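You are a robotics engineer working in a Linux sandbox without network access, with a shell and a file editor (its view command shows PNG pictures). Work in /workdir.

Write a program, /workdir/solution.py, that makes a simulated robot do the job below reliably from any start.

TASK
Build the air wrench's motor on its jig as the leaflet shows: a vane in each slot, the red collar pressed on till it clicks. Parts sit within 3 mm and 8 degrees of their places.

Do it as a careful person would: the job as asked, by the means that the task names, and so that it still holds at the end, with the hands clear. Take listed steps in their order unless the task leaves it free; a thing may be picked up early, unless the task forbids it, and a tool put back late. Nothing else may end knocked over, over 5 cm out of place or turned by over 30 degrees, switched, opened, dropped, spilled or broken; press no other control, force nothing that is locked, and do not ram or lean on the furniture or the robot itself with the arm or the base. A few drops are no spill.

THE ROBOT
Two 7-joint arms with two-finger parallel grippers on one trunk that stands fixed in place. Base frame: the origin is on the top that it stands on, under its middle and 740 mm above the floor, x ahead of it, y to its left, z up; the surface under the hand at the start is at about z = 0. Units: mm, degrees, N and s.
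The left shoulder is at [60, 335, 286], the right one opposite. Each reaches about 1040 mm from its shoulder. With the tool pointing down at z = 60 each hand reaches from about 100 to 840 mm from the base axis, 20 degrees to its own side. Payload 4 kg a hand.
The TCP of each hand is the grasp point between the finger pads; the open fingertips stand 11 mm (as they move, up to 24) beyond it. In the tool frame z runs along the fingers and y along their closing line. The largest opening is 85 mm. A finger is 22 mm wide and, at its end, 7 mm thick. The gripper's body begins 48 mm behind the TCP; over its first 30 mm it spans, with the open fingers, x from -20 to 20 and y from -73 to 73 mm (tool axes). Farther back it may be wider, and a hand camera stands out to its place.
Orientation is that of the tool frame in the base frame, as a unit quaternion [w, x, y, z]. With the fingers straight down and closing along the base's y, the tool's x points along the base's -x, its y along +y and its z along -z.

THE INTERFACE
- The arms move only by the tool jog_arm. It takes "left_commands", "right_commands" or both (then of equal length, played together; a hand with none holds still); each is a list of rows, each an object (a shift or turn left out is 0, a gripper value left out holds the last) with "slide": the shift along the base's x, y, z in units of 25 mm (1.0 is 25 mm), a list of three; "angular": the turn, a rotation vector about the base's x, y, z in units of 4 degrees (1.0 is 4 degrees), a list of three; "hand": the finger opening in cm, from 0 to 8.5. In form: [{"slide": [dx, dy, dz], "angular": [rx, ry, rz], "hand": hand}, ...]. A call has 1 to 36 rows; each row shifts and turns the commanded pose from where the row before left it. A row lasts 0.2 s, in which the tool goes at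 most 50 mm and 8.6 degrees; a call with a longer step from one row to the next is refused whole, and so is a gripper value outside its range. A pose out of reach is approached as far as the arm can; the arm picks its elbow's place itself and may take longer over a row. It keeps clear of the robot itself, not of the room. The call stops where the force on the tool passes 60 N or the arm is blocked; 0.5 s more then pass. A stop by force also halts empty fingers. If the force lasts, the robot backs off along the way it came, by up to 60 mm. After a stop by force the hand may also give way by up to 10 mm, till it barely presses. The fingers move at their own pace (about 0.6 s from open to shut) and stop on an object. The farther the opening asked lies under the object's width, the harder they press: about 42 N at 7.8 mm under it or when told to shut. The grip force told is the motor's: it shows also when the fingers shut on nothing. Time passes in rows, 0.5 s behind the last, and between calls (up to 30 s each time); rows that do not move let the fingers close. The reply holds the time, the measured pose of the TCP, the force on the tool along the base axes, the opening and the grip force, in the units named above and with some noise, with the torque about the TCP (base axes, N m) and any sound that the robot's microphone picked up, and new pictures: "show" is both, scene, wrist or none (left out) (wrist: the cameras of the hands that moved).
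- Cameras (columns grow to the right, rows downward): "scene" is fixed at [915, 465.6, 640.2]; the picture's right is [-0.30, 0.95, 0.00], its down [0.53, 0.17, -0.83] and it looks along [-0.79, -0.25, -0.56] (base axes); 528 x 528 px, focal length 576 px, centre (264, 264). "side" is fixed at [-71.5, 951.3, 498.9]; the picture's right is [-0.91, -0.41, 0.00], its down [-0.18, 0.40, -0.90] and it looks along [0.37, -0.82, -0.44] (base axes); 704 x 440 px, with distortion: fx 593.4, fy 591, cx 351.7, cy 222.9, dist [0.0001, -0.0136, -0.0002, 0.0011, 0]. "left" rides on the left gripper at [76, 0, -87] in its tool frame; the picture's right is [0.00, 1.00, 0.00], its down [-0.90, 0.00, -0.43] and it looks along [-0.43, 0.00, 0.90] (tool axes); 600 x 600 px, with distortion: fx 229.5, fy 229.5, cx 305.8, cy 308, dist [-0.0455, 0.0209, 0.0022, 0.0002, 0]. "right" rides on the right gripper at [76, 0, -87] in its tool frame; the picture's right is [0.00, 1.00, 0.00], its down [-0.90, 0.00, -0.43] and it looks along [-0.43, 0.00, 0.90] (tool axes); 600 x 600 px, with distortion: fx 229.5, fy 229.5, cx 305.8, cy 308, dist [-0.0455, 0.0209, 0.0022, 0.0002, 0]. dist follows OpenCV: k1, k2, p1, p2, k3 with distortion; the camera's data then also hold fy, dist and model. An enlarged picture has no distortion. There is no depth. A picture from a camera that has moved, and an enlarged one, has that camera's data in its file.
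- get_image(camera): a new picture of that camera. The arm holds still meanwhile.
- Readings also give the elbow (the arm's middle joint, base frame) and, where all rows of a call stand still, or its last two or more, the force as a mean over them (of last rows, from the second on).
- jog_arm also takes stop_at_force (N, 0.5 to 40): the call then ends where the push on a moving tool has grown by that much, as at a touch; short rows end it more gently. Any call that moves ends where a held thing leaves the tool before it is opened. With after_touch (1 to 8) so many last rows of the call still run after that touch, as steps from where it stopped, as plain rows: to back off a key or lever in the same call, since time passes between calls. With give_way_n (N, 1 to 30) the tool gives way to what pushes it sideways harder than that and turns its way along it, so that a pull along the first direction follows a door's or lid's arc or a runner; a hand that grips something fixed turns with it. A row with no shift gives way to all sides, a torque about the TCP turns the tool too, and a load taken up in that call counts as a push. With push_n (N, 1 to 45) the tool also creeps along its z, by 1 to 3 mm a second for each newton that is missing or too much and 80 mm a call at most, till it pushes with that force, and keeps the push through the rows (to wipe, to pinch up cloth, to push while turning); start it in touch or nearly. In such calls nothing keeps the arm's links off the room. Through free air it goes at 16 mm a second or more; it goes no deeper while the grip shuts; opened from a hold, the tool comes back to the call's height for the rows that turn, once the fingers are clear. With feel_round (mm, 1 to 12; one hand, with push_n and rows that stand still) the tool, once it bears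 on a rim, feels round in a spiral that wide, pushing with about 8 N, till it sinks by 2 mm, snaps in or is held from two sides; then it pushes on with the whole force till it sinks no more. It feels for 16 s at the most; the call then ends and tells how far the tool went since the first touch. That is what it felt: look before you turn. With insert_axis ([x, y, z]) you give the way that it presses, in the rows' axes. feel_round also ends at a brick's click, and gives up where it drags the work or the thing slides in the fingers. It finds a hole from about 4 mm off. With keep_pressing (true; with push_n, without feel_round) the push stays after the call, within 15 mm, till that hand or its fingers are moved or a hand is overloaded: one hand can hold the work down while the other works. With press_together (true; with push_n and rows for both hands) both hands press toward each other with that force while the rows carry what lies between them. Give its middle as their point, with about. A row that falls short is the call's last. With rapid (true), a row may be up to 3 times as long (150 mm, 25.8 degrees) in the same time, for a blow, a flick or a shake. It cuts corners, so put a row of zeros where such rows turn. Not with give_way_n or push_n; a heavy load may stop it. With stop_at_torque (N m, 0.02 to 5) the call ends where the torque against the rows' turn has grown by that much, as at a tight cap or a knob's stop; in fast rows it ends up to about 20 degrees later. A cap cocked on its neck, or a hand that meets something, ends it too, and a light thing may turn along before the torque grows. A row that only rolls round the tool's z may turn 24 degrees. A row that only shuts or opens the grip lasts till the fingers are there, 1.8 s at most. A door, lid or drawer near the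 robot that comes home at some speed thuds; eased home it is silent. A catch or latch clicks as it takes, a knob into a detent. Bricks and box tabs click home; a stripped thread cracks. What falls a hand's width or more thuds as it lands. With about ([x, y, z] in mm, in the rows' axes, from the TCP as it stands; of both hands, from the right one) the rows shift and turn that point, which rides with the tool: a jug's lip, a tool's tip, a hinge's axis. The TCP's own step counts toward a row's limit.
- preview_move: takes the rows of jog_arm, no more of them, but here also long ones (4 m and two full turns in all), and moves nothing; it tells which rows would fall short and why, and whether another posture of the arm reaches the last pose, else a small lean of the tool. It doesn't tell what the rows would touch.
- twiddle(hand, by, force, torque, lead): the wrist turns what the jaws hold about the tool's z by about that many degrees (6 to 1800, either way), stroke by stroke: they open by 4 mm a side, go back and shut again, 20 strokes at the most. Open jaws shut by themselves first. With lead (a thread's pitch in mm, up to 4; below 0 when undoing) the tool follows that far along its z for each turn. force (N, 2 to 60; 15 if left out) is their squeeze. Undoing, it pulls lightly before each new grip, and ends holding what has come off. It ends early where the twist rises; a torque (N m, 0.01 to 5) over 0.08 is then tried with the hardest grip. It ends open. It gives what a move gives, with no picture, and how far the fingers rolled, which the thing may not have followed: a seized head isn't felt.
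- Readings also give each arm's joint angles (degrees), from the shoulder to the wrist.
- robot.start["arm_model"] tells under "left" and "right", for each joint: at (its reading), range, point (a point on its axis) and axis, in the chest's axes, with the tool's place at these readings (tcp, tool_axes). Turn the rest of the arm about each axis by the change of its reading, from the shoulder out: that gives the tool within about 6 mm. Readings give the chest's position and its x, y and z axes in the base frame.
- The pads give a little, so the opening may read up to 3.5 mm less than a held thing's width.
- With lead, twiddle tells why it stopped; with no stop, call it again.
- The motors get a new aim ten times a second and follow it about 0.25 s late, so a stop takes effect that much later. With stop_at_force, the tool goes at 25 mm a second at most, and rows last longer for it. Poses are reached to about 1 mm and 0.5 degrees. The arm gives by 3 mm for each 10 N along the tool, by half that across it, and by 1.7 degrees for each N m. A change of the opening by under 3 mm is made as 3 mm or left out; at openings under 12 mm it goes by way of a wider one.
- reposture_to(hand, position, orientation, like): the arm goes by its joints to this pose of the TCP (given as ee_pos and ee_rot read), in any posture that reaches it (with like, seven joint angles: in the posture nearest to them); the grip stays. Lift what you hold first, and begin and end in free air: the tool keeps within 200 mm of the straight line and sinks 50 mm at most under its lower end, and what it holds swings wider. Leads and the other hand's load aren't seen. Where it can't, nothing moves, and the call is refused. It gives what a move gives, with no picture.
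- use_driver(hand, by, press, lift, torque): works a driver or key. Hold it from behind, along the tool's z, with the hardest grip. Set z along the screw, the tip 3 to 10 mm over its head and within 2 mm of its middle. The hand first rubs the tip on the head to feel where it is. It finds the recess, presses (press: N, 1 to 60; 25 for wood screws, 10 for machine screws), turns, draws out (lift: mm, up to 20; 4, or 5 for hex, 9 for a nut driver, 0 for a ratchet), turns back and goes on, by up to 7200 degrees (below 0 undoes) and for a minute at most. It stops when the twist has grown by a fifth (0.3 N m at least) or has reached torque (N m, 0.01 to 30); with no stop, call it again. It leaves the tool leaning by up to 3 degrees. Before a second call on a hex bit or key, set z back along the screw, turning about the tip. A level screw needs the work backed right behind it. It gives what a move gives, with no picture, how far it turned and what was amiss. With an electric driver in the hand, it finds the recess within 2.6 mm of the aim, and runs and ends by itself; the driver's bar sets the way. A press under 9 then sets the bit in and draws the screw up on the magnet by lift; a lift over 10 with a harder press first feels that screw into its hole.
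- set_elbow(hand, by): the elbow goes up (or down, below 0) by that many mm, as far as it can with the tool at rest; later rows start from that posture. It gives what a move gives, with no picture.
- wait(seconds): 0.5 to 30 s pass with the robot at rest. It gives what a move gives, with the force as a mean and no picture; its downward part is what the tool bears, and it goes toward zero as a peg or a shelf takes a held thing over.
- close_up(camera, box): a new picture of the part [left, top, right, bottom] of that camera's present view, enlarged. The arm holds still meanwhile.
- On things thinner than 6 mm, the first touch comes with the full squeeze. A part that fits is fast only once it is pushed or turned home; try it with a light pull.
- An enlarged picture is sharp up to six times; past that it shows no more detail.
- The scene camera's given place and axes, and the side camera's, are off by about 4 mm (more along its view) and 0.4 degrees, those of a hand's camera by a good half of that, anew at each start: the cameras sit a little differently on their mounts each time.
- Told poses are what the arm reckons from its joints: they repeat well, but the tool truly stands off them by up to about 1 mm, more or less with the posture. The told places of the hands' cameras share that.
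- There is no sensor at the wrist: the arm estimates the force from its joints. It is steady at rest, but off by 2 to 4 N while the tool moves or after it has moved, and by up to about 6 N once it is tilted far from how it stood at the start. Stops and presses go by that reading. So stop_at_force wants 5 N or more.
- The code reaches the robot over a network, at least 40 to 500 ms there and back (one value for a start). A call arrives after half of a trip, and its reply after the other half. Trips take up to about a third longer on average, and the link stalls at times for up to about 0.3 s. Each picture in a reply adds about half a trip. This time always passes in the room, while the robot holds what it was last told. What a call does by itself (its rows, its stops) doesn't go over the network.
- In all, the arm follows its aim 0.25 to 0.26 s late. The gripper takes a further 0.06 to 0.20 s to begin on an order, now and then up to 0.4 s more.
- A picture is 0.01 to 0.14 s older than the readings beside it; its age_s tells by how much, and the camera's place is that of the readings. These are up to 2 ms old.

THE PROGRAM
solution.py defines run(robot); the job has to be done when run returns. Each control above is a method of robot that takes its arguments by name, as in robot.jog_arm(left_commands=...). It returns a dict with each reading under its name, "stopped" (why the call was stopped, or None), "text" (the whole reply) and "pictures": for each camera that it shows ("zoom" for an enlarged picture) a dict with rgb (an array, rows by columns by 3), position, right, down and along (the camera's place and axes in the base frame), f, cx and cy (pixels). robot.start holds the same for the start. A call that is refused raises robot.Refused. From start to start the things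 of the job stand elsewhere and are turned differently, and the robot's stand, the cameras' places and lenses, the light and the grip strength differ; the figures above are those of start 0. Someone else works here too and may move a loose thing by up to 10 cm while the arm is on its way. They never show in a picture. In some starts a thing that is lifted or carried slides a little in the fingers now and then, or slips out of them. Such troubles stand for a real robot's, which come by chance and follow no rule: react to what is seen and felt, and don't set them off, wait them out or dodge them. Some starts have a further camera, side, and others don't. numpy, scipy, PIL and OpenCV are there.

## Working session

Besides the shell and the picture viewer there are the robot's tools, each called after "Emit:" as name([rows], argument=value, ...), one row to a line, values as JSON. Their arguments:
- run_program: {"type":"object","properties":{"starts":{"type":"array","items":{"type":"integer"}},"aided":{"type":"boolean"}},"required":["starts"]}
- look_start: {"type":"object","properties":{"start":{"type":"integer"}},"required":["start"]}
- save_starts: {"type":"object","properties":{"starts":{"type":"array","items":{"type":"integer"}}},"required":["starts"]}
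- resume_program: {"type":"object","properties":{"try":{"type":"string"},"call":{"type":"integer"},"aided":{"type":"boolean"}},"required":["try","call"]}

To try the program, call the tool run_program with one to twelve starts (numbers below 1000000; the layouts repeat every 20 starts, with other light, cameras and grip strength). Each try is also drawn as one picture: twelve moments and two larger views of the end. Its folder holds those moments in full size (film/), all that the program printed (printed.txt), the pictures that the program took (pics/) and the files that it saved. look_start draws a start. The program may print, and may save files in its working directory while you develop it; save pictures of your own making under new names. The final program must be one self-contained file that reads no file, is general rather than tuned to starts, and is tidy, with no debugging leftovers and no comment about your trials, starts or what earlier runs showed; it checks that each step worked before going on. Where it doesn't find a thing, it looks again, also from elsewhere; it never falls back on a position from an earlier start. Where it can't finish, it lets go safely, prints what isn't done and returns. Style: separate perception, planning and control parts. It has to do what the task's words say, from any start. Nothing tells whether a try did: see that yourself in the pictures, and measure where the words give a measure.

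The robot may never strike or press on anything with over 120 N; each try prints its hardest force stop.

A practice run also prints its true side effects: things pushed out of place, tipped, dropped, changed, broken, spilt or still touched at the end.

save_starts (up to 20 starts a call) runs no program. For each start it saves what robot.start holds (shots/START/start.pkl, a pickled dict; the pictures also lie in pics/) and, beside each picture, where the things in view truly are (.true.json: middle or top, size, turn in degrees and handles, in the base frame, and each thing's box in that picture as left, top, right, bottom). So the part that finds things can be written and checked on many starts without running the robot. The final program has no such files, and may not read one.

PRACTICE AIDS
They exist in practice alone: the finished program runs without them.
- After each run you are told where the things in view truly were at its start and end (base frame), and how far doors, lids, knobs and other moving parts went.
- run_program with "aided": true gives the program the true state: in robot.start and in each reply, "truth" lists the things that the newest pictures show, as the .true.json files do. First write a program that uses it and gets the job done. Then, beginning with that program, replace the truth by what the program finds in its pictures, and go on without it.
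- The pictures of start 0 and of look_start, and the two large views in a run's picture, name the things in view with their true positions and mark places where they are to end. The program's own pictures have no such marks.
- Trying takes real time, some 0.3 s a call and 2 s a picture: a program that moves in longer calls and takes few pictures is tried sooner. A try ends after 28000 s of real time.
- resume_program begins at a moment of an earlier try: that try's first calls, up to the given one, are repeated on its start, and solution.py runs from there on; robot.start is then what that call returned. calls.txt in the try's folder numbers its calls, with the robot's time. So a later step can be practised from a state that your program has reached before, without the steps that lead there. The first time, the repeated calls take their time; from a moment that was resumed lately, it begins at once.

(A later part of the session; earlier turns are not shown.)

```bash
cd /workdir && cat src/10_head.py src/11_shapes.py src/20_view.py
```

```text
"""Builds the air wrench's motor on its jig, in the order of the leaflet.

The file has four parts: geometry (what the things are like), perception (where they
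are), planning (how to take and carry them) and control (the moves and the job itself).
Units are mm, degrees and N. A pose is a 4 x 4 matrix.
"""
from collections import Counter
from contextlib import contextmanager
from dataclasses import dataclass, replace
from functools import cached_property, lru_cache
from itertools import product

import cv2
import numpy as np
from scipy.optimize import least_squares
from scipy.spatial.transform import Rotation


# ======================================================================================
# Geometry
# ======================================================================================

def shift(x=0.0, y=0.0, z=0.0):
    pose = np.eye(4)
    pose[:3, 3] = x, y, z
    return pose


def screw(motion):
    """The pose for a shift and a rotation vector, six numbers in all."""
    pose = shift(*motion[:3])
    pose[:3, :3] = cv2.Rodrigues(np.radians(np.asarray(motion[3:], float)))[0]
    return pose


def turn(x=0.0, y=0.0, z=0.0):
    return screw([0, 0, 0, x, y, z])


def upright(position, yaw=0.0):
    return shift(*position) @ turn(z=yaw)


def inverse(pose):
    result = np.eye(4)
    result[:3, :3] = pose[:3, :3].T
    result[:3, 3] = -pose[:3, :3].T @ pose[:3, 3]
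    return result


def moved(pose, points):
    return np.asarray(points, float) @ pose[:3, :3].T + pose[:3, 3]


def origin(pose):
    return pose[:3, 3].copy()


def rotation_vector(pose):
    return Rotation.from_matrix(pose[:3, :3]).as_rotvec(degrees=True)


def bearing_of(vector):
    return np.degrees(np.arctan2(vector[1], vector[0]))


def heading(pose):
    """The turn about the vertical, told by the pose's y axis."""
    return bearing_of(pose[:3, 1]) - 90.0


def tilt_of(pose):
    return np.degrees(np.arccos(np.clip(pose[2, 2], -1, 1)))


def direction(angle):
    return np.array([np.cos(np.radians(angle)), np.sin(np.radians(angle)), 0.0])


def wrapped(angle, period=360.0):
    return (angle + period / 2) % period - period / 2


def length(vector):
    return float(np.linalg.norm(vector))


def apart(first, second):
    """The distance between two poses' origins."""
    return length(first[:3, 3] - second[:3, 3])


def angle_between(first, second):
    return length(rotation_vector(first @ inverse(second)))


# A part's origin is the middle of its underside, z is its axis and x points to its dowel
# hole, along a slot (rotor) or along its width (vane). The jig's origin is on the bench.
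JIG_FLOOR = 30.0
JIG_RIM = 33.6
PIN_OFFSET = 23.0       # from the motor's axis to the dowel
BORE_OFFSET = -3.5      # from the motor's axis to that of the cylinder's bore
ROTOR_SHOULDER = 55.7   # the top of the slotted body, above the rotor's lower end
ROTOR_STUB = 12.0
VANE_RADIUS = 11.6      # from the motor's axis to a vane's middle
SLOT_ANGLES = (30, -30, 90, -90, 150, -150)
POCKET_FLOOR = 8.0      # where the vanes stand in their rack and the dowel in its stand
RACK_TOP = 20.0
RACK_POCKETS = (-75, -45, -15, 15, 45, 75)
STAND_TOP = 22.0
STAND_POCKET = -35.0


@dataclass(frozen=True)
class Kind:
    name: str
    height: float
    width: float     # between the fingers
    tips: float      # height of the fingertips on the part when it is held
    seat: float      # height of its underside in the built motor
    period: float    # the turn about its axis after which it looks the same; 0 if round
    bulk: tuple      # cylinders that contain it: radius, bottom, top
    bore: float
    colour: str
    chamfer: float = 0.5
    pressed: bool = False      # whether it is a push fit
    reversible: bool = True    # whether it is the same either way up

    @property
    def top(self):
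        """The height of its top in the built motor."""
        return self.seat + self.height

    @property
    def flat(self):
        return self.height < 20

    def middle(self, pose):
        return moved(pose, [0, 0, self.height / 2])

    def turned_over(self, pose):
        return pose @ shift(z=self.height) @ turn(x=180)


DOWEL = Kind("dowel", 92, 5, 72, 14.0, 0, ((2.5, 0, 92),), 0, "steel", 1.0, pressed=True)
BRONZE = Kind("bronze end plate", 15, 58, 5.2, 30.0, 360, ((29, 0, 12), (16, 0, 15)), 6, "orange", reversible=False)
ROTOR = Kind("rotor", 80, 12, 61, 33.0, 60, ((6, 0, 80), (16.5, ROTOR_STUB, ROTOR_SHOULDER)), 0, "steel", 1.0, reversible=False)
CYLINDER = Kind("cylinder", 47, 58, 25, 42.0, 360, ((29, 0, 47),), 21, "dull")
VANE = Kind("vane", 43, 3, 38.5, 45.0, 180, ((4.75, 0, 43),), 0, "orange")
ALLOY = Kind("alloy end plate", 12, 58, 2.8, 89.0, 360, ((29, 0, 12),), 6, "steel", reversible=False)
BEARING = Kind("bearing", 8, 28, 2.8, 93.0, 0, ((14, 0, 8),), 6, "steel", pressed=True)
COLLAR = Kind("collar", 9, 22, 2.8, 101.0, 0, ((11, 0, 9),), 6, "red", pressed=True)


class Shape:
    """Boxes and cylinders, with points on their edges, for telling how near two things come."""

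    def __init__(self, frames, halves, rounds, outlines):
        self.frames, self.halves, self.rounds, self.outlines = frames, halves, rounds, outlines
        self.points = np.vstack(outlines)

    def __add__(self, other):
        return Shape(np.vstack([self.frames, other.frames]), np.vstack([self.halves, other.halves]),
                     np.hstack([self.rounds, other.rounds]), self.outlines + other.outlines)

    def at(self, pose):
        return Shape(pose @ self.frames, self.halves, self.rounds, [moved(pose, each) for each in self.outlines])

    def distances(self, points):
        """From each point to the shape; below 0 inside it."""
        local = abs((points[None] - self.frames[:, None, :3, 3]) @ self.frames[:, :3, :3])
        local[self.rounds, :, :2] = np.linalg.norm(local[self.rounds, :, :2], axis=-1, keepdims=True) * [1, 0]
        excess = local - self.halves[:, None]
        return (np.linalg.norm(np.maximum(excess, 0), axis=-1) + np.minimum(excess.max(axis=-1), 0)).min(axis=0)

    def ranges(self, eye, rays):
        """How far each ray from the eye runs till it meets the shape; infinite if it doesn't."""
        starts = (eye - self.frames[:, None, :3, 3]) @ self.frames[:, :3, :3]
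        ways = rays @ self.frames[:, :3, :3] + 1e-9
        middle, half = -starts / ways, self.halves[:, None] / abs(ways)
        a, b = (ways * ways)[..., :2].sum(-1), (starts * ways)[..., :2].sum(-1)
        square = b * b - a * ((starts * starts)[..., :2].sum(-1) - self.halves[:, :1] ** 2)
        middle[self.rounds, :, :2] = (-b / a)[self.rounds, :, None]
        half[self.rounds, :, :2] = (np.sign(square) * np.sqrt(abs(square)) / a)[self.rounds, :, None]
        near, far = (middle - half).max(-1), (middle + half).min(-1)
        return np.where((0 < near) & (near < far), near, np.inf).min(axis=0)

    @cached_property
    def bottom(self):
        return self.points[:, 2].min()

    @cached_property
    def ball(self):
        middle = self.points.mean(axis=0)
        return middle, np.linalg.norm(self.points - middle, axis=1).max()

    def gaps(self, things, far=20.0):
        """The distance to each of the things, told exactly up to far."""
        gaps = self.distances(np.array([thing.ball[0] for thing in things])) - [thing.ball[1] for thing in things]
        for k in np.flatnonzero(gaps < far):
            gaps[k] = min(self.distances(things[k].points).min(), things[k].distances(self.points).min())
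        return np.minimum(gaps, far)


def box(x, y, z):
    """A box, given by its extent along each axis."""
    spans = np.sort(np.array([x, y, z], float), axis=1)
    edges = []
    for axis in range(3):
        ticks = list(spans)
        ticks[axis] = np.linspace(*spans[axis], int(np.clip(np.ptp(spans[axis]) / 15, 2, 12)))
        edges.append(np.stack(np.meshgrid(*ticks), axis=-1).reshape(-1, 3))
    return Shape(shift(*spans.mean(axis=1))[None], np.ptp(spans, axis=1)[None] / 2, np.array([False]),
                 [np.unique(np.vstack(edges), axis=0)])


def post(radius, bottom, top):
    rims = [radius * direction(angle) + [0, 0, z] for angle in range(0, 360, 15 if radius > 8 else 45)
            for z in (bottom, (bottom + top) / 2, top)]
    return Shape(shift(z=(bottom + top) / 2)[None], np.array([[radius, radius, (top - bottom) / 2]]),
                 np.array([True]), [np.array(rims)])


def joined(shapes):
    return sum(shapes[1:], shapes[0])


FINGER_HALF_WIDTH = 11.0
WRIST_BEHIND = 309.5
CAMERA_BEHIND = 76.0


def tip_reach(opening):
    """How far the fingertips stand beyond the TCP: they swing on links of fixed length."""
    return np.sqrt(57.15 ** 2 - (opening / 2 - 4.9) ** 2) - 32.5


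WRIST_SHAPE = (box((54, 98), (-23, 23), (-112, -65)) + box((-61, 60), (-25, 25), (-122, -84))    # the camera and its bracket
               + post(46, -WRIST_BEHIND - 45, -78))


@lru_cache(maxsize=None)
def gripper_shape(opening):
    """The gripper, in the tool frame."""
    inner, tip, pad = opening / 2, tip_reach(opening), (-FINGER_HALF_WIDTH, FINGER_HALF_WIDTH)
    finger = (box(pad, (inner, inner + 7), (tip - 5, tip)) + box(pad, (inner, inner + 13), (tip - 35, tip - 5))
              + box((-16, 16), (inner, inner + 31), (-48, tip - 35)))
    return finger + finger.at(turn(z=180)) + box((-20, 20), (-73, 73), (-78, -48))


@lru_cache(maxsize=None)
def hand_shape(opening):
    return gripper_shape(opening) + WRIST_SHAPE


@lru_cache(maxsize=None)
def part_shape(kind, padding=0.0):
    if kind is VANE:
        half_x, half_y = kind.bulk[0][0] + padding, kind.width / 2 + padding
        return box((-half_x, half_x), (-half_y, half_y), (0, kind.height + padding))
    return joined([post(radius + padding, bottom, top + padding) for radius, bottom, top in kind.bulk])


# ======================================================================================
# Perception: pictures
# ======================================================================================

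class View:
    """One picture, with its camera's pose and lens."""

    def __init__(self, picture, correction, mat=None):
        self.rgb = np.asarray(picture["rgb"])
        self.open = np.ones(self.rgb.shape[:2], np.float32)    # 0 where the hand hides the room
        left, _, right = np.linalg.svd(np.column_stack([picture[k] for k in ("right", "down", "along")]))
        self.told = shift(*picture["position"])
        self.told[:3, :3] = left @ right
        self.pose = self.told @ correction
        self.focal = np.array([picture["f"], picture.get("fy", picture["f"])])
        self.centre = np.array([picture["cx"], picture["cy"]])
        self.lens = picture.get("dist")
        self.mat = self._mat_colour() if mat is None else mat

    def _mat_colour(self):
        """The colour of the bench's teal mat, against which all others are judged."""
        pixels = self.rgb[::3, ::3].reshape(-1, 3).astype(float)
        teal = (pixels[:, 1] > 1.15 * pixels[:, 0]) & (pixels[:, 1] > 60) & (pixels[:, 2] < 1.25 * pixels[:, 1])
        if teal.sum() < 50:
            return np.array([125.0, 175.0, 175.0])
        pixels = pixels[teal]
        return np.median(pixels[pixels[:, 1] >= np.percentile(pixels[:, 1], 30)], axis=0)

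    def _distorted(self, flat):
        if self.lens is None:
            return flat
        k1, k2, p1, p2, k3 = self.lens
        x, y = np.clip(flat[..., 0], -3, 3), np.clip(flat[..., 1], -3, 3)
        r2 = x * x + y * y
        scale = 1 + r2 * (k1 + r2 * (k2 + r2 * k3))
        return np.stack([x * scale + 2 * p1 * x * y + p2 * (r2 + 2 * x * x),
                         y * scale + 2 * p2 * x * y + p1 * (r2 + 2 * y * y)], axis=-1)

    def project(self, points, pose=None):
        pose = self.pose if pose is None else pose
        local = (np.asarray(points, float) - pose[:3, 3]) @ pose[:3, :3]
        return self._distorted(local[..., :2] / np.maximum(local[..., 2:], 1e-3)) * self.focal + self.centre

    def rays(self, pixels):
        """The unit vectors from the camera through these pixels."""
        flat = seen = (pixels - self.centre) / self.focal
        for _ in range(5):
            flat = flat + seen - self._distorted(flat)
        rays = np.column_stack([flat, np.ones(len(flat))]) @ self.pose[:3, :3].T
        return rays / np.linalg.norm(rays, axis=1, keepdims=True)

    def shows(self, pixels, margin=2):
        rows, columns = self.rgb.shape[:2]
        return np.all((pixels > margin) & (pixels < [columns - margin, rows - margin]), axis=-1)

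    def hide(self, solids):
        """Marks as hidden what lies behind these convex solids, each given by points."""
        for points in solids:
            points = points[(points - origin(self.pose)) @ self.pose[:3, 2] > 10]
            if len(points) > 2:
                corners = np.clip(self.project(points), -3000, 3000).astype(np.int32)
                cv2.fillConvexPoly(self.open, cv2.convexHull(corners), 0.0)

    def pixels_per_mm(self, point):
        return self.focal[0] / max(1.0, (np.asarray(point) - origin(self.pose)) @ self.pose[:3, 2])

    @staticmethod
    def sample(image, pixels):
        """The image's values at pixel positions of any shape."""
        flat = np.clip(pixels.reshape(-1, 2) - 0.5, -9, 9000).astype(np.float32)
        padded = np.resize(flat, (len(flat) // 512 + 1, 512, 2))
        values = cv2.remap(image, padded, None, cv2.INTER_LINEAR, borderMode=cv2.BORDER_REPLICATE)
        return values.reshape(-1, *image.shape[2:])[:len(flat)].reshape(*pixels.shape[:-1], *image.shape[2:])

    @cached_property
    def tones(self):
        """The picture for finding edges: smoothed, with its dark range stretched."""
        return cv2.GaussianBlur(np.sqrt(self.rgb / self.mat).astype(np.float32), (0, 0), 0.8)

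    @cached_property
    def colours(self):
        """For each named colour, how much each pixel looks like it (0 to 1)."""
        ratio = np.log(cv2.GaussianBlur(self.rgb.astype(np.float32), (0, 0), 0.6) / self.mat + 0.03)
        light = ratio[..., 1]
        red, blue = ratio[..., 0] - light, ratio[..., 2] - light

        def ramp(value, zero, one):
            return np.clip((value - zero) / (one - zero), 0, 1).astype(np.float32)

        grey = ramp(red, 0.09, 0.17) * ramp(red, 0.55, 0.42) * ramp(abs(blue - 0.03), 0.2, 0.12)
        bright, bluish = grey * ramp(light, -0.15, 0.1), ramp(blue, 0.13, 0.3)
        dark = ramp(light, -0.3, -0.5) * ramp(red, 0.55, 0.42) * np.maximum(grey, ramp(light, -0.7, -1.0))
        return {
            "mat": ramp(abs(red), 0.15, 0.08) * ramp(abs(blue), 0.09, 0.04) * ramp(light, -1.0, -0.6),
            "grey": grey, "bright": bright, "dark": dark, "blue": bluish,
            "steel": np.maximum(grey, bluish),
            "dull": np.maximum(grey - bright, dark),
            "slate": grey * ramp(light, -0.05, -0.2) * ramp(blue, 0.01, 0.04),
            "paper": ramp(red, 0.12, 0.2) * ramp(red, 0.55, 0.45) * ramp(blue, 0.0, -0.025) * ramp(blue, -0.25, -0.15)
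                     * ramp(light, -0.6, -0.3),
            "orange": ramp(red, 0.3, 0.5) * ramp(blue, -0.15, -0.35),
            "red": ramp(red, 0.55, 0.85) * ramp(blue, -0.28, -0.14),
            "any": np.ones_like(grey),
        }
```

```bash
cd /workdir && cat src/21_patterns.py src/22_edges.py src/23_finding.py
```

```text
# ======================================================================================
# Perception: rough places, from colours
# ======================================================================================

@dataclass
class Patch:
    """Level spots of a thing that show one colour ("-name": any other), and how much that counts."""
    colour: str
    z: float
    spots: np.ndarray
    weight: float = 1.0


def band(inner, outer, x=0.0, y=0.0):
    angles = np.radians(np.arange(0, 360, 5))
    rings = [np.stack([x + r * np.cos(angles), y + r * np.sin(angles)], axis=1) for r in np.linspace(inner, outer, 4)]
    return np.vstack(rings)


def block(half_x, half_y, x=0.0, y=0.0):
    xs, ys = (np.linspace(-half, half, int(np.clip(half, 3, 40))) for half in (half_x, half_y))
    return np.array([(x + i, y + j) for i in xs for j in ys])


def border(half_x, half_y, half_width=2.0):
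    sides = np.vstack([block(half_width, half_y, x=half_x), block(half_x, half_width, y=half_y)])
    return np.vstack([sides, -sides])


LEAFLET_WIDTH, LEAFLET_HEIGHT, LEAFLET_DEPTH = 420.0, 265.0, 193.0

# The leaflet's origin is the middle of its foot, and it leans back along its x.
PATTERNS = {
    "jig": [Patch("slate", JIG_FLOOR, band(3, 33)), Patch("grey", 10, block(36, 46)),
            Patch("mat", 0, border(48, 58), 0.7)],
    "rack": [Patch("-mat", 8, block(19, 97), 2), Patch("dark", 8, border(17, 95)), Patch("mat", 0, border(29, 107)),
             Patch("orange", 45, np.vstack([block(1, 3, y=y) for y in RACK_POCKETS]), 0.4)],
    "stand": [Patch("dark", 8, block(25, 58), 2), Patch("mat", 0, block(2, 55, x=35)), Patch("mat", 0, block(2, 55, x=-35)),
              Patch("mat", 0, block(22, 2, y=68), 0.5), Patch("mat", 0, block(22, 2, y=-68), 0.5),
              Patch("-orange", 40, block(15, 60), 4)],
    "leaflet": [Patch("paper", 8, block(3, 205, x=6)), Patch("mat", 0, block(3, 205, x=-7)),
                Patch("mat", 0, np.vstack([block(6, 12, x=4, y=y) for y in (-228, 228)]), 0.5)],
    DOWEL: [Patch("grey", 92, band(0, 1.2)), Patch("-bright", 92, band(1.9, 2.4), 0.5), Patch("-bright", 92, band(3, 5))],
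    BRONZE: [Patch("orange", 13, band(10, 26)), Patch("-orange", 13, band(35, 40), 0.5), Patch("mat", 0, band(33, 38), 0.3)],
    ROTOR: [Patch("grey", ROTOR_SHOULDER, band(8, 15)), Patch("bright", ROTOR_SHOULDER, band(8, 15), 0.3),
            Patch("grey", 80, band(0, 3.5), 0.5), Patch("-grey", ROTOR_SHOULDER, band(20, 26), 1.5),
            Patch("mat", 0, band(22, 28), 0.3)],
    CYLINDER: [Patch("dark", 47, band(24, 27), 2), Patch("-dark", 47, band(32, 37)), Patch("-grey", 0, band(0, 14), 0.5),
               Patch("mat", 0, band(33, 38), 0.5)],
    VANE: [Patch("orange", 43, block(4.2, 0.9)), Patch("-orange", 43, border(6.2, 2.7, 0.4), 0.7)],
    ALLOY: [Patch("bright", 12, band(18, 26)), Patch("grey", 12, band(18, 26)), Patch("-bright", 12, band(33, 38), 2),
            Patch("mat", 0, band(33, 38), 0.5)],
    BEARING: [Patch("blue", 8, band(8.7, 10.7), 0.5), Patch("-blue", 8, band(0, 4), 0.5), Patch("mat", 0, band(18, 23), 0.7)],
    COLLAR: [Patch("red", 9, band(7.5, 10)), Patch("-red", 9, band(17, 22)), Patch("mat", 0, band(16, 21), 0.7)],
}


def likeness(view, pattern, pose):
    """How well the colours around the pose agree with the pattern (0 to 1)."""
    score = 1.0
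    for patch in pattern:
        pixels = view.project(moved(pose, np.column_stack([patch.spots, np.full(len(patch.spots), patch.z)])))
        share = View.sample(view.colours[patch.colour.lstrip("-")], pixels).mean()
        score *= float(np.clip(1 - share if patch.colour[0] == "-" else share, 0, 1)) ** patch.weight
    return score


class Map:
    """Pictures redrawn as a plan of part of the bench, in which patterns are looked for."""

    def __init__(self, views, middle, half, cell=2.0, unseen=0.0):
        self.views, self.cell, self.unseen = views, cell, unseen
        ticks = [middle[k] + np.arange(-half[k], half[k] + cell / 2, cell) for k in (0, 1)]
        self.grid = np.stack(np.meshgrid(*ticks), axis=-1)
        self._levels, self._layers = {}, {}

    def _level(self, z):
        """For each view: where it shows the cells at this height, and how well."""
        if z not in self._levels:
            points = np.dstack([self.grid, np.full(self.grid.shape[:2], z)])
            self._levels[z] = []
            for view in self.views:
                pixels = view.project(points)
                rays = points - origin(view.pose)
                steepness = -rays[..., 2] / np.linalg.norm(rays, axis=-1)
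                visible = view.shows(pixels) & (rays @ view.pose[:3, 2] > 0) & (steepness > 0.45)
                self._levels[z].append((pixels, visible * View.sample(view.open, pixels) * steepness ** 4))
        return self._levels[z]

    def layer(self, colour, z):
        if (colour, z) not in self._layers:
            total, weight = 1e-3 * self.unseen, 1e-3
            for view, (pixels, quality) in zip(self.views, self._level(z)):
                value = View.sample(view.colours[colour.lstrip("-")], pixels)
                total = total + quality * (1 - value if colour[0] == "-" else value)
                weight = weight + quality
            self._layers[colour, z] = (total / weight).astype(np.float32)
        return self._layers[colour, z]

    def _mean(self, patch, yaw, base):
        cos, sin, _ = direction(yaw)
        cells = np.round(patch.spots @ [[cos, sin], [-sin, cos]] / self.cell).astype(int)
        reach = abs(cells).max()
        kernel = np.zeros((2 * reach + 1, 2 * reach + 1), np.float32)
        np.add.at(kernel, (cells[:, 1] + reach, cells[:, 0] + reach), 1.0 / len(cells))
        return cv2.filter2D(self.layer(patch.colour, base + patch.z), -1, kernel, borderType=cv2.BORDER_CONSTANT)

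    def find(self, pattern, yaws=(0,), base=0.0, allowed=None, count=1, spacing=25.0):
        """The best places for a pattern that stands at height base, as (score, pose), best first."""
        best, best_yaw = np.zeros(self.grid.shape[:2]), np.zeros(self.grid.shape[:2])
        for yaw in yaws:
            score = np.prod([np.clip(self._mean(patch, yaw, base), 0, 1) ** patch.weight for patch in pattern], axis=0)
            best_yaw[score > best] = yaw
            best = np.maximum(best, score)
        if allowed is not None:
            best = best * allowed(self.grid)
        best = cv2.GaussianBlur(best, (0, 0), 0.8)
        places = []
        for _ in range(count):
            at = np.unravel_index(best.argmax(), best.shape)
            places.append((float(best[at]), upright([*self.grid[at], base], best_yaw[at])))
            best = best * (np.linalg.norm(self.grid - self.grid[at], axis=-1) > spacing)
        return places


# ======================================================================================
# Perception: exact poses, from edges in enlarged pictures
# ======================================================================================

class Outline:
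    """Points on the edges of a thing, with the edges' directions, in the thing's frame."""

    def __init__(self, points, tangents):
        self.points, self.tangents = np.asarray(points, float), np.asarray(tangents, float)

    def __add__(self, other):
        return Outline(np.vstack([self.points, other.points]), np.vstack([self.tangents, other.tangents]))

    def at(self, pose):
        return Outline(moved(pose, self.points), self.tangents @ pose[:3, :3].T)

    def around(self, angles):
        return joined([self.at(turn(z=angle)) for angle in angles])

    def seen(self, view, pose, screens):
        """The part of the outline that none of the shapes hides from the camera."""
        points = moved(pose, self.points)
        rays = origin(view.pose) - points
        ranges = np.linalg.norm(rays, axis=1, keepdims=True)
        steps = np.minimum(np.r_[1:12:1.5, 12:100:3], ranges - 45)    # short of the camera's own housing
        probes = points[:, None] + (steps / ranges)[..., None] * rays[:, None]
        hidden = (joined(screens).distances(probes.reshape(-1, 3)) < -0.3).reshape(len(points), -1).any(axis=1)
        return self if hidden.mean() > 0.8 else Outline(self.points[~hidden], self.tangents[~hidden])

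    def in_picture(self, view, pose):
        """Pixel positions and unit normals."""
        pixels = view.project(moved(pose, self.points))
        along = view.project(moved(pose, self.points + 0.05 * self.tangents)) - pixels
        along /= np.linalg.norm(along, axis=1, keepdims=True) + 1e-12
        return pixels, np.stack([along[:, 1], -along[:, 0]], axis=1)

    def scale(self, view, pose):
        return view.pixels_per_mm(moved(pose, self.points.mean(axis=0)))


def circle(radius, z, x=0.0, y=0.0, count=60, span=(0, 360)):
    angles = np.radians(span[0] + (np.arange(count) + 0.5) * (span[1] - span[0]) / count)
    cos, sin, zero = np.cos(angles), np.sin(angles), np.zeros(count)
    return Outline(np.stack([x + radius * cos, y + radius * sin, zero + z], axis=1), np.stack([-sin, cos, zero], axis=1))


def line(start, end, count=8):
    start, end = np.array(start, float), np.array(end, float)
    steps = (np.arange(count)[:, None] + 0.5) / count
    return Outline(start + steps * (end - start), np.tile((end - start) / length(end - start), (count, 1)))


def rectangle(half_x, half_y, z, inset=0.5, counts=(10, 4)):
    return (line((inset - half_x, -half_y, z), (half_x - inset, -half_y, z), counts[0])
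            + line((half_x, inset - half_y, z), (half_x, half_y - inset, z), counts[1])).around((0, 180))


def bolts(x, y, z, radius):
    return (circle(radius, z, x, y, 12) + circle(radius, z, -x, y, 12)).around((0, 180))


def rotor_sectors():
    return (line((8, 2.2, ROTOR_SHOULDER), (15, 2.2, ROTOR_SHOULDER), 7)
            + line((8, -2.2, ROTOR_SHOULDER), (15, -2.2, ROTOR_SHOULDER), 7)).around(range(0, 360, 60))


# For each thing: the edges that tell where it is, and those that tell how it is turned.
RINGS = {
    "jig": circle(30.8, JIG_RIM) + circle(35.9, JIG_RIM),
    "rack": rectangle(21.5, 99.5, 5, 3, (8, 24)) + bolts(16.5, 95, 7.5, 2.5),
    "stand": rectangle(27.5, 61.5, 5, 3, (10, 20)) + bolts(22.5, 57, 7.5, 2.7),
    "shaft": circle(4.8, ROTOR.height, count=40),
    DOWEL: circle(1.55, 92, count=24),
    BRONZE: circle(28.45, 12, count=90) + circle(6.7, 15, count=30),
    ROTOR: circle(4.8, 80, count=30) + circle(15.95, ROTOR_SHOULDER, count=8, span=(11, 49)).around(range(0, 360, 60)),
    CYLINDER: circle(28.45, 47, count=90),
    VANE: rectangle(4.5, 1.5, 43),
    ALLOY: circle(28.45, 12, count=90),
    BEARING: circle(6.7, 8, count=40) + circle(8.85, 8) + circle(11.0, 8) + circle(13.4, 8),
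    COLLAR: circle(10.25, 9) + circle(6.9, 9),
}
RINGS["plate"] = RINGS[BRONZE]
KEYS = {
    "jig": circle(3.1, JIG_FLOOR, PIN_OFFSET, count=20) + circle(4.75, JIG_FLOOR, PIN_OFFSET, count=24) + bolts(35, 45, 13.1, 4),
    "stand": circle(7, STAND_TOP, y=30, count=24),
    BRONZE: circle(3.3, 12, PIN_OFFSET, count=24) + circle(19.8, 15, BORE_OFFSET, count=44),
    ROTOR: rotor_sectors(),
    CYLINDER: circle(3.0, 47, PIN_OFFSET, count=24) + circle(21.2, 47, BORE_OFFSET, count=30),
    ALLOY: circle(3.3, 12, PIN_OFFSET, count=24) + circle(14.55, 12, count=44),
}


def outline_of(thing):
    return RINGS[thing] + KEYS[thing] if thing in KEYS else RINGS[thing]


def silhouette(view, kind, pose):
    """The lower edges and the flanks of a part, as this camera sees them."""
    eye = moved(inverse(pose), origin(view.pose))
    if kind is VANE:
        x = 4.6 * np.sign(eye[0])
        return (line((x, -1.0, 0.2), (x, 1.0, 0.2), 12) + line((-x, -0.4, 42.8), (-x, 0.4, 42.8), 8)
                + joined([line((x, y, 1), (x, y, 42), 24) for y in (-1.5, 1.5)]))
    edges = []
    for radius, bottom, top in kind.bulk if kind is ROTOR else kind.bulk[:1]:
        facing, half = bearing_of(eye), np.degrees(np.arccos(min(1.0, radius / length(eye[:2]))))
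        edges.append(circle(radius, bottom + kind.chamfer, count=30 if radius > 8 else 14,
                            span=(facing - 0.9 * half, facing + 0.9 * half)))
        for side in (facing - half, facing + half) if top - bottom > 20 else ():
            edges.append(line(radius * direction(side) + [0, 0, bottom + 2], radius * direction(side) + [0, 0, top - 2],
                              6 if kind is DOWEL else 14))
    return joined(edges)


def edge_offsets(view, pixels, normals, window):
    """How far along each normal the clearest edge lies (pixels), and how clear it is (0 to 1)."""
    steps = np.arange(-np.ceil(window) - 1, np.ceil(window) + 1.1, 0.5)
    sideways = np.stack([-normals[:, 1], normals[:, 0]], axis=1)
    spots = pixels[:, None] + steps[:, None] * normals[:, None]
    profile = sum(View.sample(view.tones, spots + k * sideways[:, None]) for k in (-2, -1, 0, 1, 2)) / 5
    slope = np.linalg.norm(np.gradient(profile, 0.5, axis=1), axis=-1)
    peaks = (slope[:, 1:-1] >= slope[:, :-2]) & (slope[:, 1:-1] > slope[:, 2:])
    best = 1 + np.argmax(peaks * slope[:, 1:-1] * np.exp(-0.7 * (steps[1:-1] / window) ** 2), axis=1)
    rows = np.arange(len(best))
    before, peak, after = slope[rows, best - 1], slope[rows, best], slope[rows, best + 1]
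    offsets = steps[best] + np.clip(0.25 * (before - after) / (before - 2 * peak + after - 1e-9), -0.5, 0.5)
    return offsets, np.clip((peak - 0.006) / 0.02, 0, 1) * view.shows(pixels) * peaks.any(axis=1)


def edge_field(view, sigma):
    """At each pixel, how much edge there is nearby and which way it runs, as three products."""
    gx, gy = (cv2.Sobel(view.tones, cv2.CV_32F, *order) / 8 for order in ((1, 0), (0, 1)))
    strength = np.sqrt((gx * gx + gy * gy).sum(-1))
    gain = (np.clip((strength - 0.005) / 0.04, 0, 1) / (strength + 1e-6) ** 2)[..., None]
    products = gain * np.stack([(gx * gx).sum(-1), 2 * (gx * gy).sum(-1), (gy * gy).sum(-1)], axis=-1)
    return cv2.GaussianBlur(products.astype(np.float32), (0, 0), sigma) * max(1.0, sigma / 1.5)


def search_edges(view, outline, pose, reach, turns=(0,), step=0.5):
    """The pose within reach of the given one, in its own plane, where the outline fits best."""
    xs, ys = (np.arange(-each, each + 1e-6, step) if each else np.zeros(1) for each in np.broadcast_to(reach, 2))
    shifts = np.array([(x, y, 0) for x in xs for y in ys]) @ pose[:3, :3].T
    edges = edge_field(view, max(1.0, 0.6 * step * outline.scale(view, pose)))
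    best_score, best = -1.0, pose
    for angle in turns:
        turned = pose @ turn(z=angle)
        nx, ny = outline.in_picture(view, turned)[1].T
        pixels = view.project(moved(turned, outline.points)[None] + shifts[:, None])
        crosswise = np.stack([2 * nx * nx - 1, 2 * nx * ny, 2 * ny * ny - 1], axis=1)
        scores = (np.clip((View.sample(edges, pixels) * crosswise).sum(-1), 0, 1) * view.shows(pixels)).mean(axis=1)
        if scores.max() > best_score:
            best_score, best = scores.max(), shift(*shifts[scores.argmax()]) @ turned
    return best


FLAT = (5, 5, 0, 0, 0, 10)    # how freely a fit may shift (mm) and turn (degrees) a thing
ROUND = (5, 5, 0, 0, 0, 0)
LOOSE = (5, 5, 3, 0.4, 0.4, 5)    # for a camera that isn't calibrated yet


def fit_edges(view, outline, pose, freedom=FLAT, windows=(1.0, 0.6, 0.4, 0.4)):
    """Fits the outline to the picture. Gives the pose and the share of the outline that is on edges."""
    freedom = np.array(freedom, float)
    free, scale, motion = freedom > 0, outline.scale(view, pose), np.zeros(6)

    def posed(values):
        motion[free] = values
        return pose @ screw(motion)

    values = np.zeros(free.sum())
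    for window in windows:
        pixels, normals = outline.in_picture(view, posed(values))
        offsets, weights = edge_offsets(view, pixels, normals, max(2.0, window * scale))
        edges = pixels + offsets[:, None] * normals

        def errors(trial):
            misses = ((view.project(moved(posed(trial), outline.points)) - edges) * normals).sum(1) / scale
            return np.concatenate([weights * misses / 0.12, trial / freedom[free]])

        values = least_squares(errors, values, loss="soft_l1", max_nfev=12).x
    return posed(values), support(view, outline, posed(values))


def support(view, outline, pose, tolerance=0.35):
    """The share of the outline that lies on edges of the picture."""
    scale = outline.scale(view, pose)
    offsets, weights = edge_offsets(view, *outline.in_picture(view, pose), max(2.0, tolerance * scale))
    return float(np.mean(np.minimum(1, 2 * weights) * (abs(offsets) < max(1.0, tolerance * scale))))


def measure(view, thing, guess, reach, turns, screens=(), freedom=FLAT):
    """Finds the exact pose of a level thing near the guess. Gives the pose and how well it fits (0 to 1).

    The thing may be turned by any of the turns; screens are shapes that may hide some of it.
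    """
    def seen(outline, pose):
        own = [part_shape(thing).at(pose)] if thing is ROTOR else []
        return outline.seen(view, pose, [*screens, *own]) if screens or own else outline

    rings, step = seen(RINGS[thing], guess), 0.25 if thing is VANE else max(0.5, reach / 14)
    if thing in ("rack", "stand", VANE):
        pose = search_edges(view, rings, guess, reach, [each for each in turns if abs(each) < 90], step)
        pose, _ = fit_edges(view, rings, pose, FLAT, (max(step, 0.6), 0.6, 0.4))
    else:
        pose, _ = fit_edges(view, rings, search_edges(view, rings, guess, reach, (0,), step), ROUND)
    if thing not in KEYS:
        return pose, support(view, rings, pose)
    pose = search_edges(view, KEYS[thing], pose, 0, turns)
    rings, key = seen(RINGS[thing], pose), seen(KEYS[thing], pose)
    pose, _ = fit_edges(view, rings + key, pose, freedom, (1.5, 1.0, 0.6, 0.4, 0.4) if freedom is LOOSE else (1.0, 0.6, 0.4, 0.4))
    return pose, min(support(view, rings, pose), support(view, key, pose))


SMALL_TURNS = np.arange(-6, 7, 1.5)


def any_turns(kind):
    return SMALL_TURNS if kind is VANE else np.arange(0, kind.period or 1, 1.5)


def measure_held(view, kind, tool, held, opening, screens=()):
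    """A part's pose in the tool frame, which may have slid from held, and how well it fits.

    Between the flat pads a part can only shift along them and swing about the closing line. One
    picture tells little about distance, so a shift across the fingers is the last thing believed.
    """
    pads = tool @ shift(x=held[0, 3] * kind.flat, z=tip_reach(opening) - 3) @ turn(x=90)
    screens = [hand_shape(max(0, round(opening - 2.5))).at(tool), *screens]
    best = None
    swings = np.arange(-15, 16, 1.5)
    for reach, turns in (((0, 0), (0,)), ((0, 12), (0,)), ((0, 12), swings), ((5, 12), swings))[:3 if kind in (DOWEL, VANE) else 4]:
        pose = tool @ held
        for finely in (False, True):
            outline = silhouette(view, kind, pose) if kind is VANE else outline_of(kind) + silhouette(view, kind, pose)
            outline = outline.seen(view, pose, screens + [part_shape(kind).at(pose)]).at(inverse(pads) @ pose)
            frame = pads if finely or not any(reach) else search_edges(view, outline, pads, reach, turns, 0.7)
            frame, _ = fit_edges(view, outline, frame, (reach[0] / 5, 3, 0.5, 0.3, 3 if kind in KEYS else 0, 4))
            pose, fit = frame @ inverse(pads) @ pose, support(view, outline, frame, 0.25)
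        if best is None or fit > best[1] + 0.12:
            best = inverse(tool) @ pose, fit
        if best[1] > 0.85:
            break
    return best


def measure_built(view, kind, seat, screens):
    """The pose of a part that should be at its seat, and how well it fits.

    A vane may stand out of its slot and the dowel may lean; a big part may stand proud or tilted.
    """
    if kind is VANE:
        return measure(view, kind, seat @ shift(x=3), (4.25, 1.0), SMALL_TURNS, screens)
    if kind.pressed:
        return measure(view, kind, seat, 6 if kind is DOWEL else 2, (0,), screens)
    outline = outline_of(kind).seen(view, seat, screens + [part_shape(kind).at(seat)] * (kind is ROTOR))
    found = []
    for lift in (0, 3, 6, 10, 15):
        pose = search_edges(view, outline, seat @ shift(z=lift), 1.5)
        found.append(fit_edges(view, outline, pose, (1, 1, 3, 2, 2, 3)))
    return max(found, key=lambda each: each[1] - 0.005 * each[0][2, 3])


def calibrate(views, jigs):
    """The correction to a hand camera's told pose, and the jig's pose, from several views of the jig.

    jigs holds the jig's pose as each view on its own shows it.
    """
    outline = outline_of("jig")
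    edges = []
    for view, pose in zip(views, jigs):
        pixels, normals = outline.in_picture(view, pose)
        offsets, weights = edge_offsets(view, pixels, normals, 2.5)
        edges.append((pixels + offsets[:, None] * normals, normals, weights))
    start = upright([*np.mean([origin(jig) for jig in jigs], axis=0)[:2], 0], heading(jigs[0]))

    def unpack(values):
        return screw(values[:6]), start @ screw([values[6], values[7], 0, 0, 0, values[8]])

    def errors(values):
        correction, jig = unpack(values)
        points, strays = moved(jig, outline.points), values[9:].reshape(-1, 6)
        terms = [values[:3] / 3.0, values[3:6] / 0.3, (strays / [0.3, 0.3, 0.3, 0.04, 0.04, 0.04]).ravel()]
        for view, (pixels, normals, weights), stray in zip(views, edges, strays):
            misses = ((view.project(points, view.told @ correction @ screw(stray)) - pixels) * normals).sum(1)
            terms.append(np.sign(misses) * np.sqrt(2 * np.hypot(1, weights * misses / 0.7) - 2) * 0.5)
        return np.concatenate(terms)

    return unpack(least_squares(errors, np.zeros(9 + 6 * len(views)), max_nfev=25).x)


# ======================================================================================
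# Perception: from hunches in a wide picture to things recognised in an enlarged one
# ======================================================================================

GOOD_FIT = 0.5
EITHER_WAY = np.r_[-9:10:1.5, 171:190:1.5]


@dataclass
class Hunch:
    """A place where the colours suggest a thing that stands upright: a fixture's name or a kind of part."""
    thing: object
    pose: np.ndarray
    score: float = 0.0

    @property
    def shape(self):
        return (FIXTURE_SHAPES.get(self.thing) or part_shape(self.thing)).at(self.pose)


def hunches(plan, thing, known, square_to=None):
    """The likeliest places for the thing on a map, clear of the known shapes, best first.

    A fixture stands square to the heading square_to, if that is given.
    """
    def allowed(grid):
        coarse = grid[::4, ::4]
        points = np.column_stack([coarse.reshape(-1, 2), np.full(coarse[..., 0].size, 4.0)])
        free = np.min([shape.distances(points) for shape in known], axis=0).reshape(coarse.shape[:2]) > 3
        return np.repeat(np.repeat(free, 4, axis=0), 4, axis=1)[:grid.shape[0], :grid.shape[1]]

    yaws = (0,) if thing not in FIXTURE_SHAPES else range(0, 180, 5) if square_to is None else (square_to, square_to + 90)
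    return [Hunch(thing, pose, score) for score, pose in plan.find(PATTERNS[thing], yaws, allowed=allowed, count=2, spacing=40)]


def recognise(view, hunch, screens=()):
    """The thing's exact pose if the enlarged picture bears the hunch out, else None."""
    thing = hunch.thing
    turns = EITHER_WAY if thing in FIXTURE_SHAPES else any_turns(thing)
    pose, fit = measure(view, thing, hunch.pose, 10, turns, screens, LOOSE if thing == "jig" else FLAT)
    pose = upright([*origin(pose)[:2], 0], heading(pose))
    colours = likeness(view, PATTERNS[thing], pose)
    note("recognise", getattr(thing, "name", thing), round(hunch.score, 3), origin(hunch.pose), origin(pose), round(heading(pose)), "fit", round(fit, 2), "colours", round(colours, 3))
    return pose if fit > GOOD_FIT and colours > 0.05 else None
```

```bash
cd /workdir && cat src/41_scout.py
```

```text
# ======================================================================================
# Control: looking
# ======================================================================================

class Unfinished(Exception):
    """The job can't be taken any further."""


class Scout:
    """Takes the hands' cameras to where they see what the job needs to know."""

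    def __init__(self, crew):
        self.crew, self.bench = crew, crew.bench
        self.inspected = []    # the kinds and places that the present search has looked into

    def survey(self):
        """Finds the jig and the leaflet, calibrates both cameras on the jig, and finds all the parts."""
        self._get_bearings()
        for side, sense in (("left", 1), ("right", -1)):
            self._calibrate(self.crew.use(side))
            for y in (110, 330):
                self._scan_from(origin(self.bench.jig @ shift(y=sense * y)), [self._spot_upright], 290, (90, 270))
        self.search(origin(self.bench.jig))

    def search(self, around, fell=False):
        """Looks for all that is missing, first near the given place and then all over the bench."""
        self.inspected = []
        if fell:
            self._scan_from(around, [self._spot_fallen])
        grid = [origin(self.bench.jig @ shift(x, y)) for x in (-130, 110) for y in range(-400, 401, 160)]
        for place in [around] + sorted(grid, key=lambda place: length((place - around)[:2])):
            self._scan_from(place, [self._spot_upright, self._spot_fallen])
        if self._missing():
            raise Unfinished("can't find the " + ", ".join(getattr(thing, "name", thing) for thing in self._missing()))

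    def _missing(self):
        """The fixtures and kinds of parts that aren't found yet; the vanes and the dowel come with their fixtures."""
        fixtures = {name: kind for name, kind in (("rack", VANE), ("stand", DOWEL)) if name not in self.bench.fixtures}
        return [*fixtures] + [part.kind for part in self.bench.parts if part.pose is None and part.kind not in fixtures.values()]

    def _look(self, arm):
        """A wide picture, without the tall things that hide the bench."""
        view = arm.camera.wide()
        view.hide([outline for shape in self.crew.obstacles(arm) for outline in shape.outlines
                   if outline[:, 2].max() > TRAVEL_HEIGHT])
        return view

    def _recognise(self, arm, hunch):
        middle, radius = hunch.shape.ball
        return recognise(arm.camera.close(middle, 2 * radius + 35), hunch, [arm.shape().at(arm.pose)])

    def _get_bearings(self):
        """Finds the jig and the leaflet. Till then the hands stay high and only draw back."""
        arms, fixtures = list(self.crew.arms.values()), self.bench.fixtures
        views, starts = [arm.camera.latest for arm in arms], [arm.pose for arm in arms]
        for x, aside in ((310, 0), (250, 120), (250, -120)):
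            for arm, start in zip(arms, starts):
                arm.follow(straight(arm.aim, pointing_down([x, start[1, 3] + aside, 320], heading(start)), 35))
                views.append(self._look(arm))
            middle = np.mean([origin(start) for start in starts], axis=0)
            for hunch in hunches(Map(views, (x, middle[1]), (330, 500), 3.0), "jig", self.bench.robot):
                if "jig" not in fixtures:
                    pose = self._recognise(min(arms, key=lambda arm: apart(arm.pose, hunch.pose)), hunch)
                    fixtures.update({} if pose is None else {"jig": pose})
            if "jig" in fixtures:
                plan = Map(views, origin(self.bench.jig @ shift(x=100)), (420, 560), 4.0, unseen=0.5)
                score, pose = plan.find(PATTERNS["leaflet"], heading(self.bench.jig) + np.arange(-20, 21, 2))[0]
                note("leaflet", score, origin(pose @ shift(x=96.5)), heading(pose))
                if score > 0.1:
                    fixtures["leaflet"] = pose
                    return
        raise Unfinished("can't find the jig and the leaflet")

    def _calibrate(self, arm):
        views, jigs = [], []
        centre = origin(self.bench.jig)
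        azimuth = bearing_of(centre - arm.reach.shoulder)
        for roll in (60, 140, 220, 300)[::1 if arm.roll < 180 else -1]:
            tool = pointing_down([*centre[:2], 150], azimuth + roll) @ shift(x=-25)
            if not self._go(arm, tool):
                continue
            if not views:
                arm.camera.wide()
            view = arm.camera.close(centre + [0, 0, 20], 150)
            jig, fit = measure(view, "jig", self.bench.jig, 10, SMALL_TURNS, freedom=LOOSE)
            note("cal", origin(jig), heading(jig), fit)
            if fit > GOOD_FIT:
                views.append(view)
                jigs.append(jig)
        if len(views) < 2:
            raise Unfinished(f"can't calibrate the {arm.side} camera")
        arm.camera.correction, arm.camera.jig = calibrate(views, jigs)
        self.bench.fixtures["jig"] = arm.camera.jig
        note("CAL", arm.side, origin(arm.camera.correction), rotation_vector(arm.camera.correction), origin(self.bench.jig))

    def _go(self, arm, tool):
        """Travels to a pose that can be done without. Tells whether it got there."""
        try:
            if arm.reach.strain(tool) < np.inf:
                self.crew.travel(arm, tool)
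                return True
        except Setback as setback:
            print(setback)
        return False

    def _scan_from(self, place, spotters, height=210, yaws=range(0, 360, 30)):
        """If anything is missing, looks for it from above this place."""
        if not self._missing():
            return
        found = viewpoints(place, height, self.crew.reaches, self.bench.things(), heading(self.bench.jig) + np.array(yaws))
        for _, side, tool in sorted(found, key=lambda each: each[0] + 3 * (each[1] != self.crew.busy))[:3]:
            arm = self.crew.use(side)
            if self._go(arm, tool):
                view = self._look(arm)
                for spot in spotters:
                    spot(arm, view)
                return

    def _spot_upright(self, arm, view):
        plan = Map([view], origin(view.pose), np.full(2, 0.8 * view.pose[2, 3]))
        found = [hunch for thing in set(self._missing()) - {DOWEL, VANE}
                 for hunch in hunches(plan, thing, self.bench.things(), heading(self.bench.jig))]
        note("hunches", [(getattr(h.thing, "name", h.thing)[:5], round(h.score, 2), *origin(h.pose)[:2].round().tolist()) for h in sorted(found, key=lambda hunch: -hunch.score) if h.score > 0.02])
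        for hunch in sorted(found, key=lambda hunch: -hunch.score):
            if hunch.score > 0.06 and hunch.thing in self._missing() and hunch.shape.gaps(self.bench.things()).min() > -6:
                pose = self._recognise(arm, hunch)
                if pose is not None:
                    self.bench.enter(hunch.thing, pose)

    def _evidence(self, view, kind):
        hands = [(arm.shape().at(arm.pose), "any") for arm in self.crew.arms.values()]
        return Evidence(view, kind, self.bench.scenery() + hands, cells=300 if view.lens is not None else 150)

    def _spot_fallen(self, arm, view):
        if any(thing in FIXTURE_SHAPES for thing in self._missing()):
            return
        suspects = [(kind, place) for kind in dict.fromkeys(self._missing()) for place in self._evidence(view, kind).suspects()[:3]]
        note("suspects", [(kind.name[:5], place.round().tolist()) for kind, place in suspects])
        for kind, place in suspects:
            if kind in self._missing() and not any(kind is other and length(place - seen) < 20 for other, seen in self.inspected):
                self.inspected.append((kind, place))
                pose = self._inspect(arm, kind, place)
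                if pose is not None:
                    self.bench.enter(kind, pose)

    def _inspect(self, arm, kind, place):
        """The pose of a part that lies at this place, from three sides; None if there is no such part."""
        evidence = []
        for azimuth in heading(arm.aim) + np.array([60, 180, 300, 0, 240, 120]):
            tool = vantage(place, azimuth, arm.reach, self.crew.obstacles(arm), arm.roll) if len(evidence) < 3 else None
            if tool is not None and self._go(arm, tool):
                evidence.append(self._evidence(arm.camera.close(place + [0, 0, 8], 2 * part_shape(kind).ball[1] + 65), kind))
        if len(evidence) < 2:
            return None
        pose, fit = find_fallen(evidence, kind, place)
        pose = settled(kind, pose, [each.view for each in evidence], self.bench.holders() + self.bench.motor())
        note("inspect", kind.name, place, "->", kind.middle(pose), "axis", pose[:3, 2], "y", pose[:3, 1], "fit", fit, "true", true_offset(kind, pose, np.eye(4)))
        return pose if fit > 0.4 else None

    def confirm(self, arm, part):
        """From just above an upright part, measures where exactly it is. None if it isn't there."""
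        kind = part.kind
        view = arm.camera.close(origin(part.pose @ shift(z=kind.height)), 2 * max(kind.bulk)[0] + 30)
        pose, fit = measure(view, kind, part.pose, 6, SMALL_TURNS if kind.period else (0,), [arm.shape().at(arm.pose)])
        colours = likeness(view, PATTERNS[kind][:1], pose)
        note("confirm", origin(pose), heading(pose), "was", origin(part.pose), heading(part.pose), "fit", fit, "colours", colours)
        return pose if fit > GOOD_FIT and colours > 0.02 else None

    def check_hold(self, arm):
        """Measures how the part sits in the fingers now, and gives its pose."""
        kind = arm.load.kind
        middle, radius = part_shape(kind).at(arm.pose @ arm.held).ball
        view = arm.camera.close(middle, min(2 * radius + 25, 100))
        held, fit = measure_held(view, kind, arm.pose, arm.held, arm.opening, self.bench.motor())
        note("hold", origin(held), "moved", origin(held) - origin(arm.held), rotation_vector(held @ inverse(arm.held)), "fit", fit, "true", true_offset(kind, arm.pose @ held, arm.pose), "tilt", tilt_of(arm.pose @ held))
        if fit < GOOD_FIT:
            raise Setback("can't see how it sits in the fingers")
        arm.held = held
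        return arm.pose @ held

    def _view_of_top(self, arm, thing, pose):
        edges = moved(pose, outline_of(thing).points)
        return arm.camera.close(edges.mean(axis=0), np.ptp(edges, axis=0).max() + 28)

    def sight(self, arm, mark):
        """From above the motor, measures the jig, the rotor's shaft or a part that is built in."""
        part = None if mark == "jig" else self.bench.part({"shaft": ROTOR, "plate": BRONZE}.get(mark, mark))
        expected = self.bench.jig if part is None else self.bench.seat(part)
        pose, fit = measure(self._view_of_top(arm, mark, expected), mark, expected, 6 if mark is DOWEL else 3,
                            any_turns(ROTOR) if mark is ROTOR else SMALL_TURNS,
                            [arm.shape().at(arm.pose), *self.bench.motor(without=part)])
        note("mark", getattr(mark, "name", mark), origin(inverse(expected) @ pose), heading(inverse(expected) @ pose), "fit", fit)
        if fit < GOOD_FIT:
            raise Setback(f"can't see the {getattr(mark, 'name', mark)}")
        return pose

    def _around_motor(self, arm):
        """Takes the camera to one place above the motor after another, beginning with where it is."""
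        centre = origin(self.bench.jig)
        if length((origin(arm.pose) - centre)[:2]) < 90:
            yield
        for swing, ahead in ((60, 20), (-60, 20), (0, CAMERA_BEHIND)):
            yaw = bearing_of(centre - arm.reach.shoulder) + np.clip(arm.roll, 160, 200) + swing
            if self._go(arm, pointing_down([*centre[:2], 155], yaw) @ shift(x=-ahead)):
                yield

    def check_seat(self, arm, part, fell):
        """The pose of a part that was let go or fell into the motor, or None if it isn't to be seen there."""
        kind, seat = part.kind, self.bench.seat(part)
        for _ in self._around_motor(arm):
            if kind is VANE and fell and abs(origin(inverse(seat) @ arm.pose @ arm.camera.mount)[1]) < 25:
                continue    # from in line with it, an empty slot shows the bronze plate and looks full
            view = self._view_of_top(arm, kind, seat)
            pose, fit = measure_built(view, kind, seat, [arm.shape().at(arm.pose), *self.bench.motor(without=part)])
            colours = likeness(view, PATTERNS[kind][:1], pose)
            note("seat", origin(inverse(seat) @ pose), rotation_vector(inverse(seat) @ pose), "fit", fit, "colours", colours)
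            if fit > GOOD_FIT and colours > (0.6 if kind is VANE else 0.02):
                return pose
        return None
```

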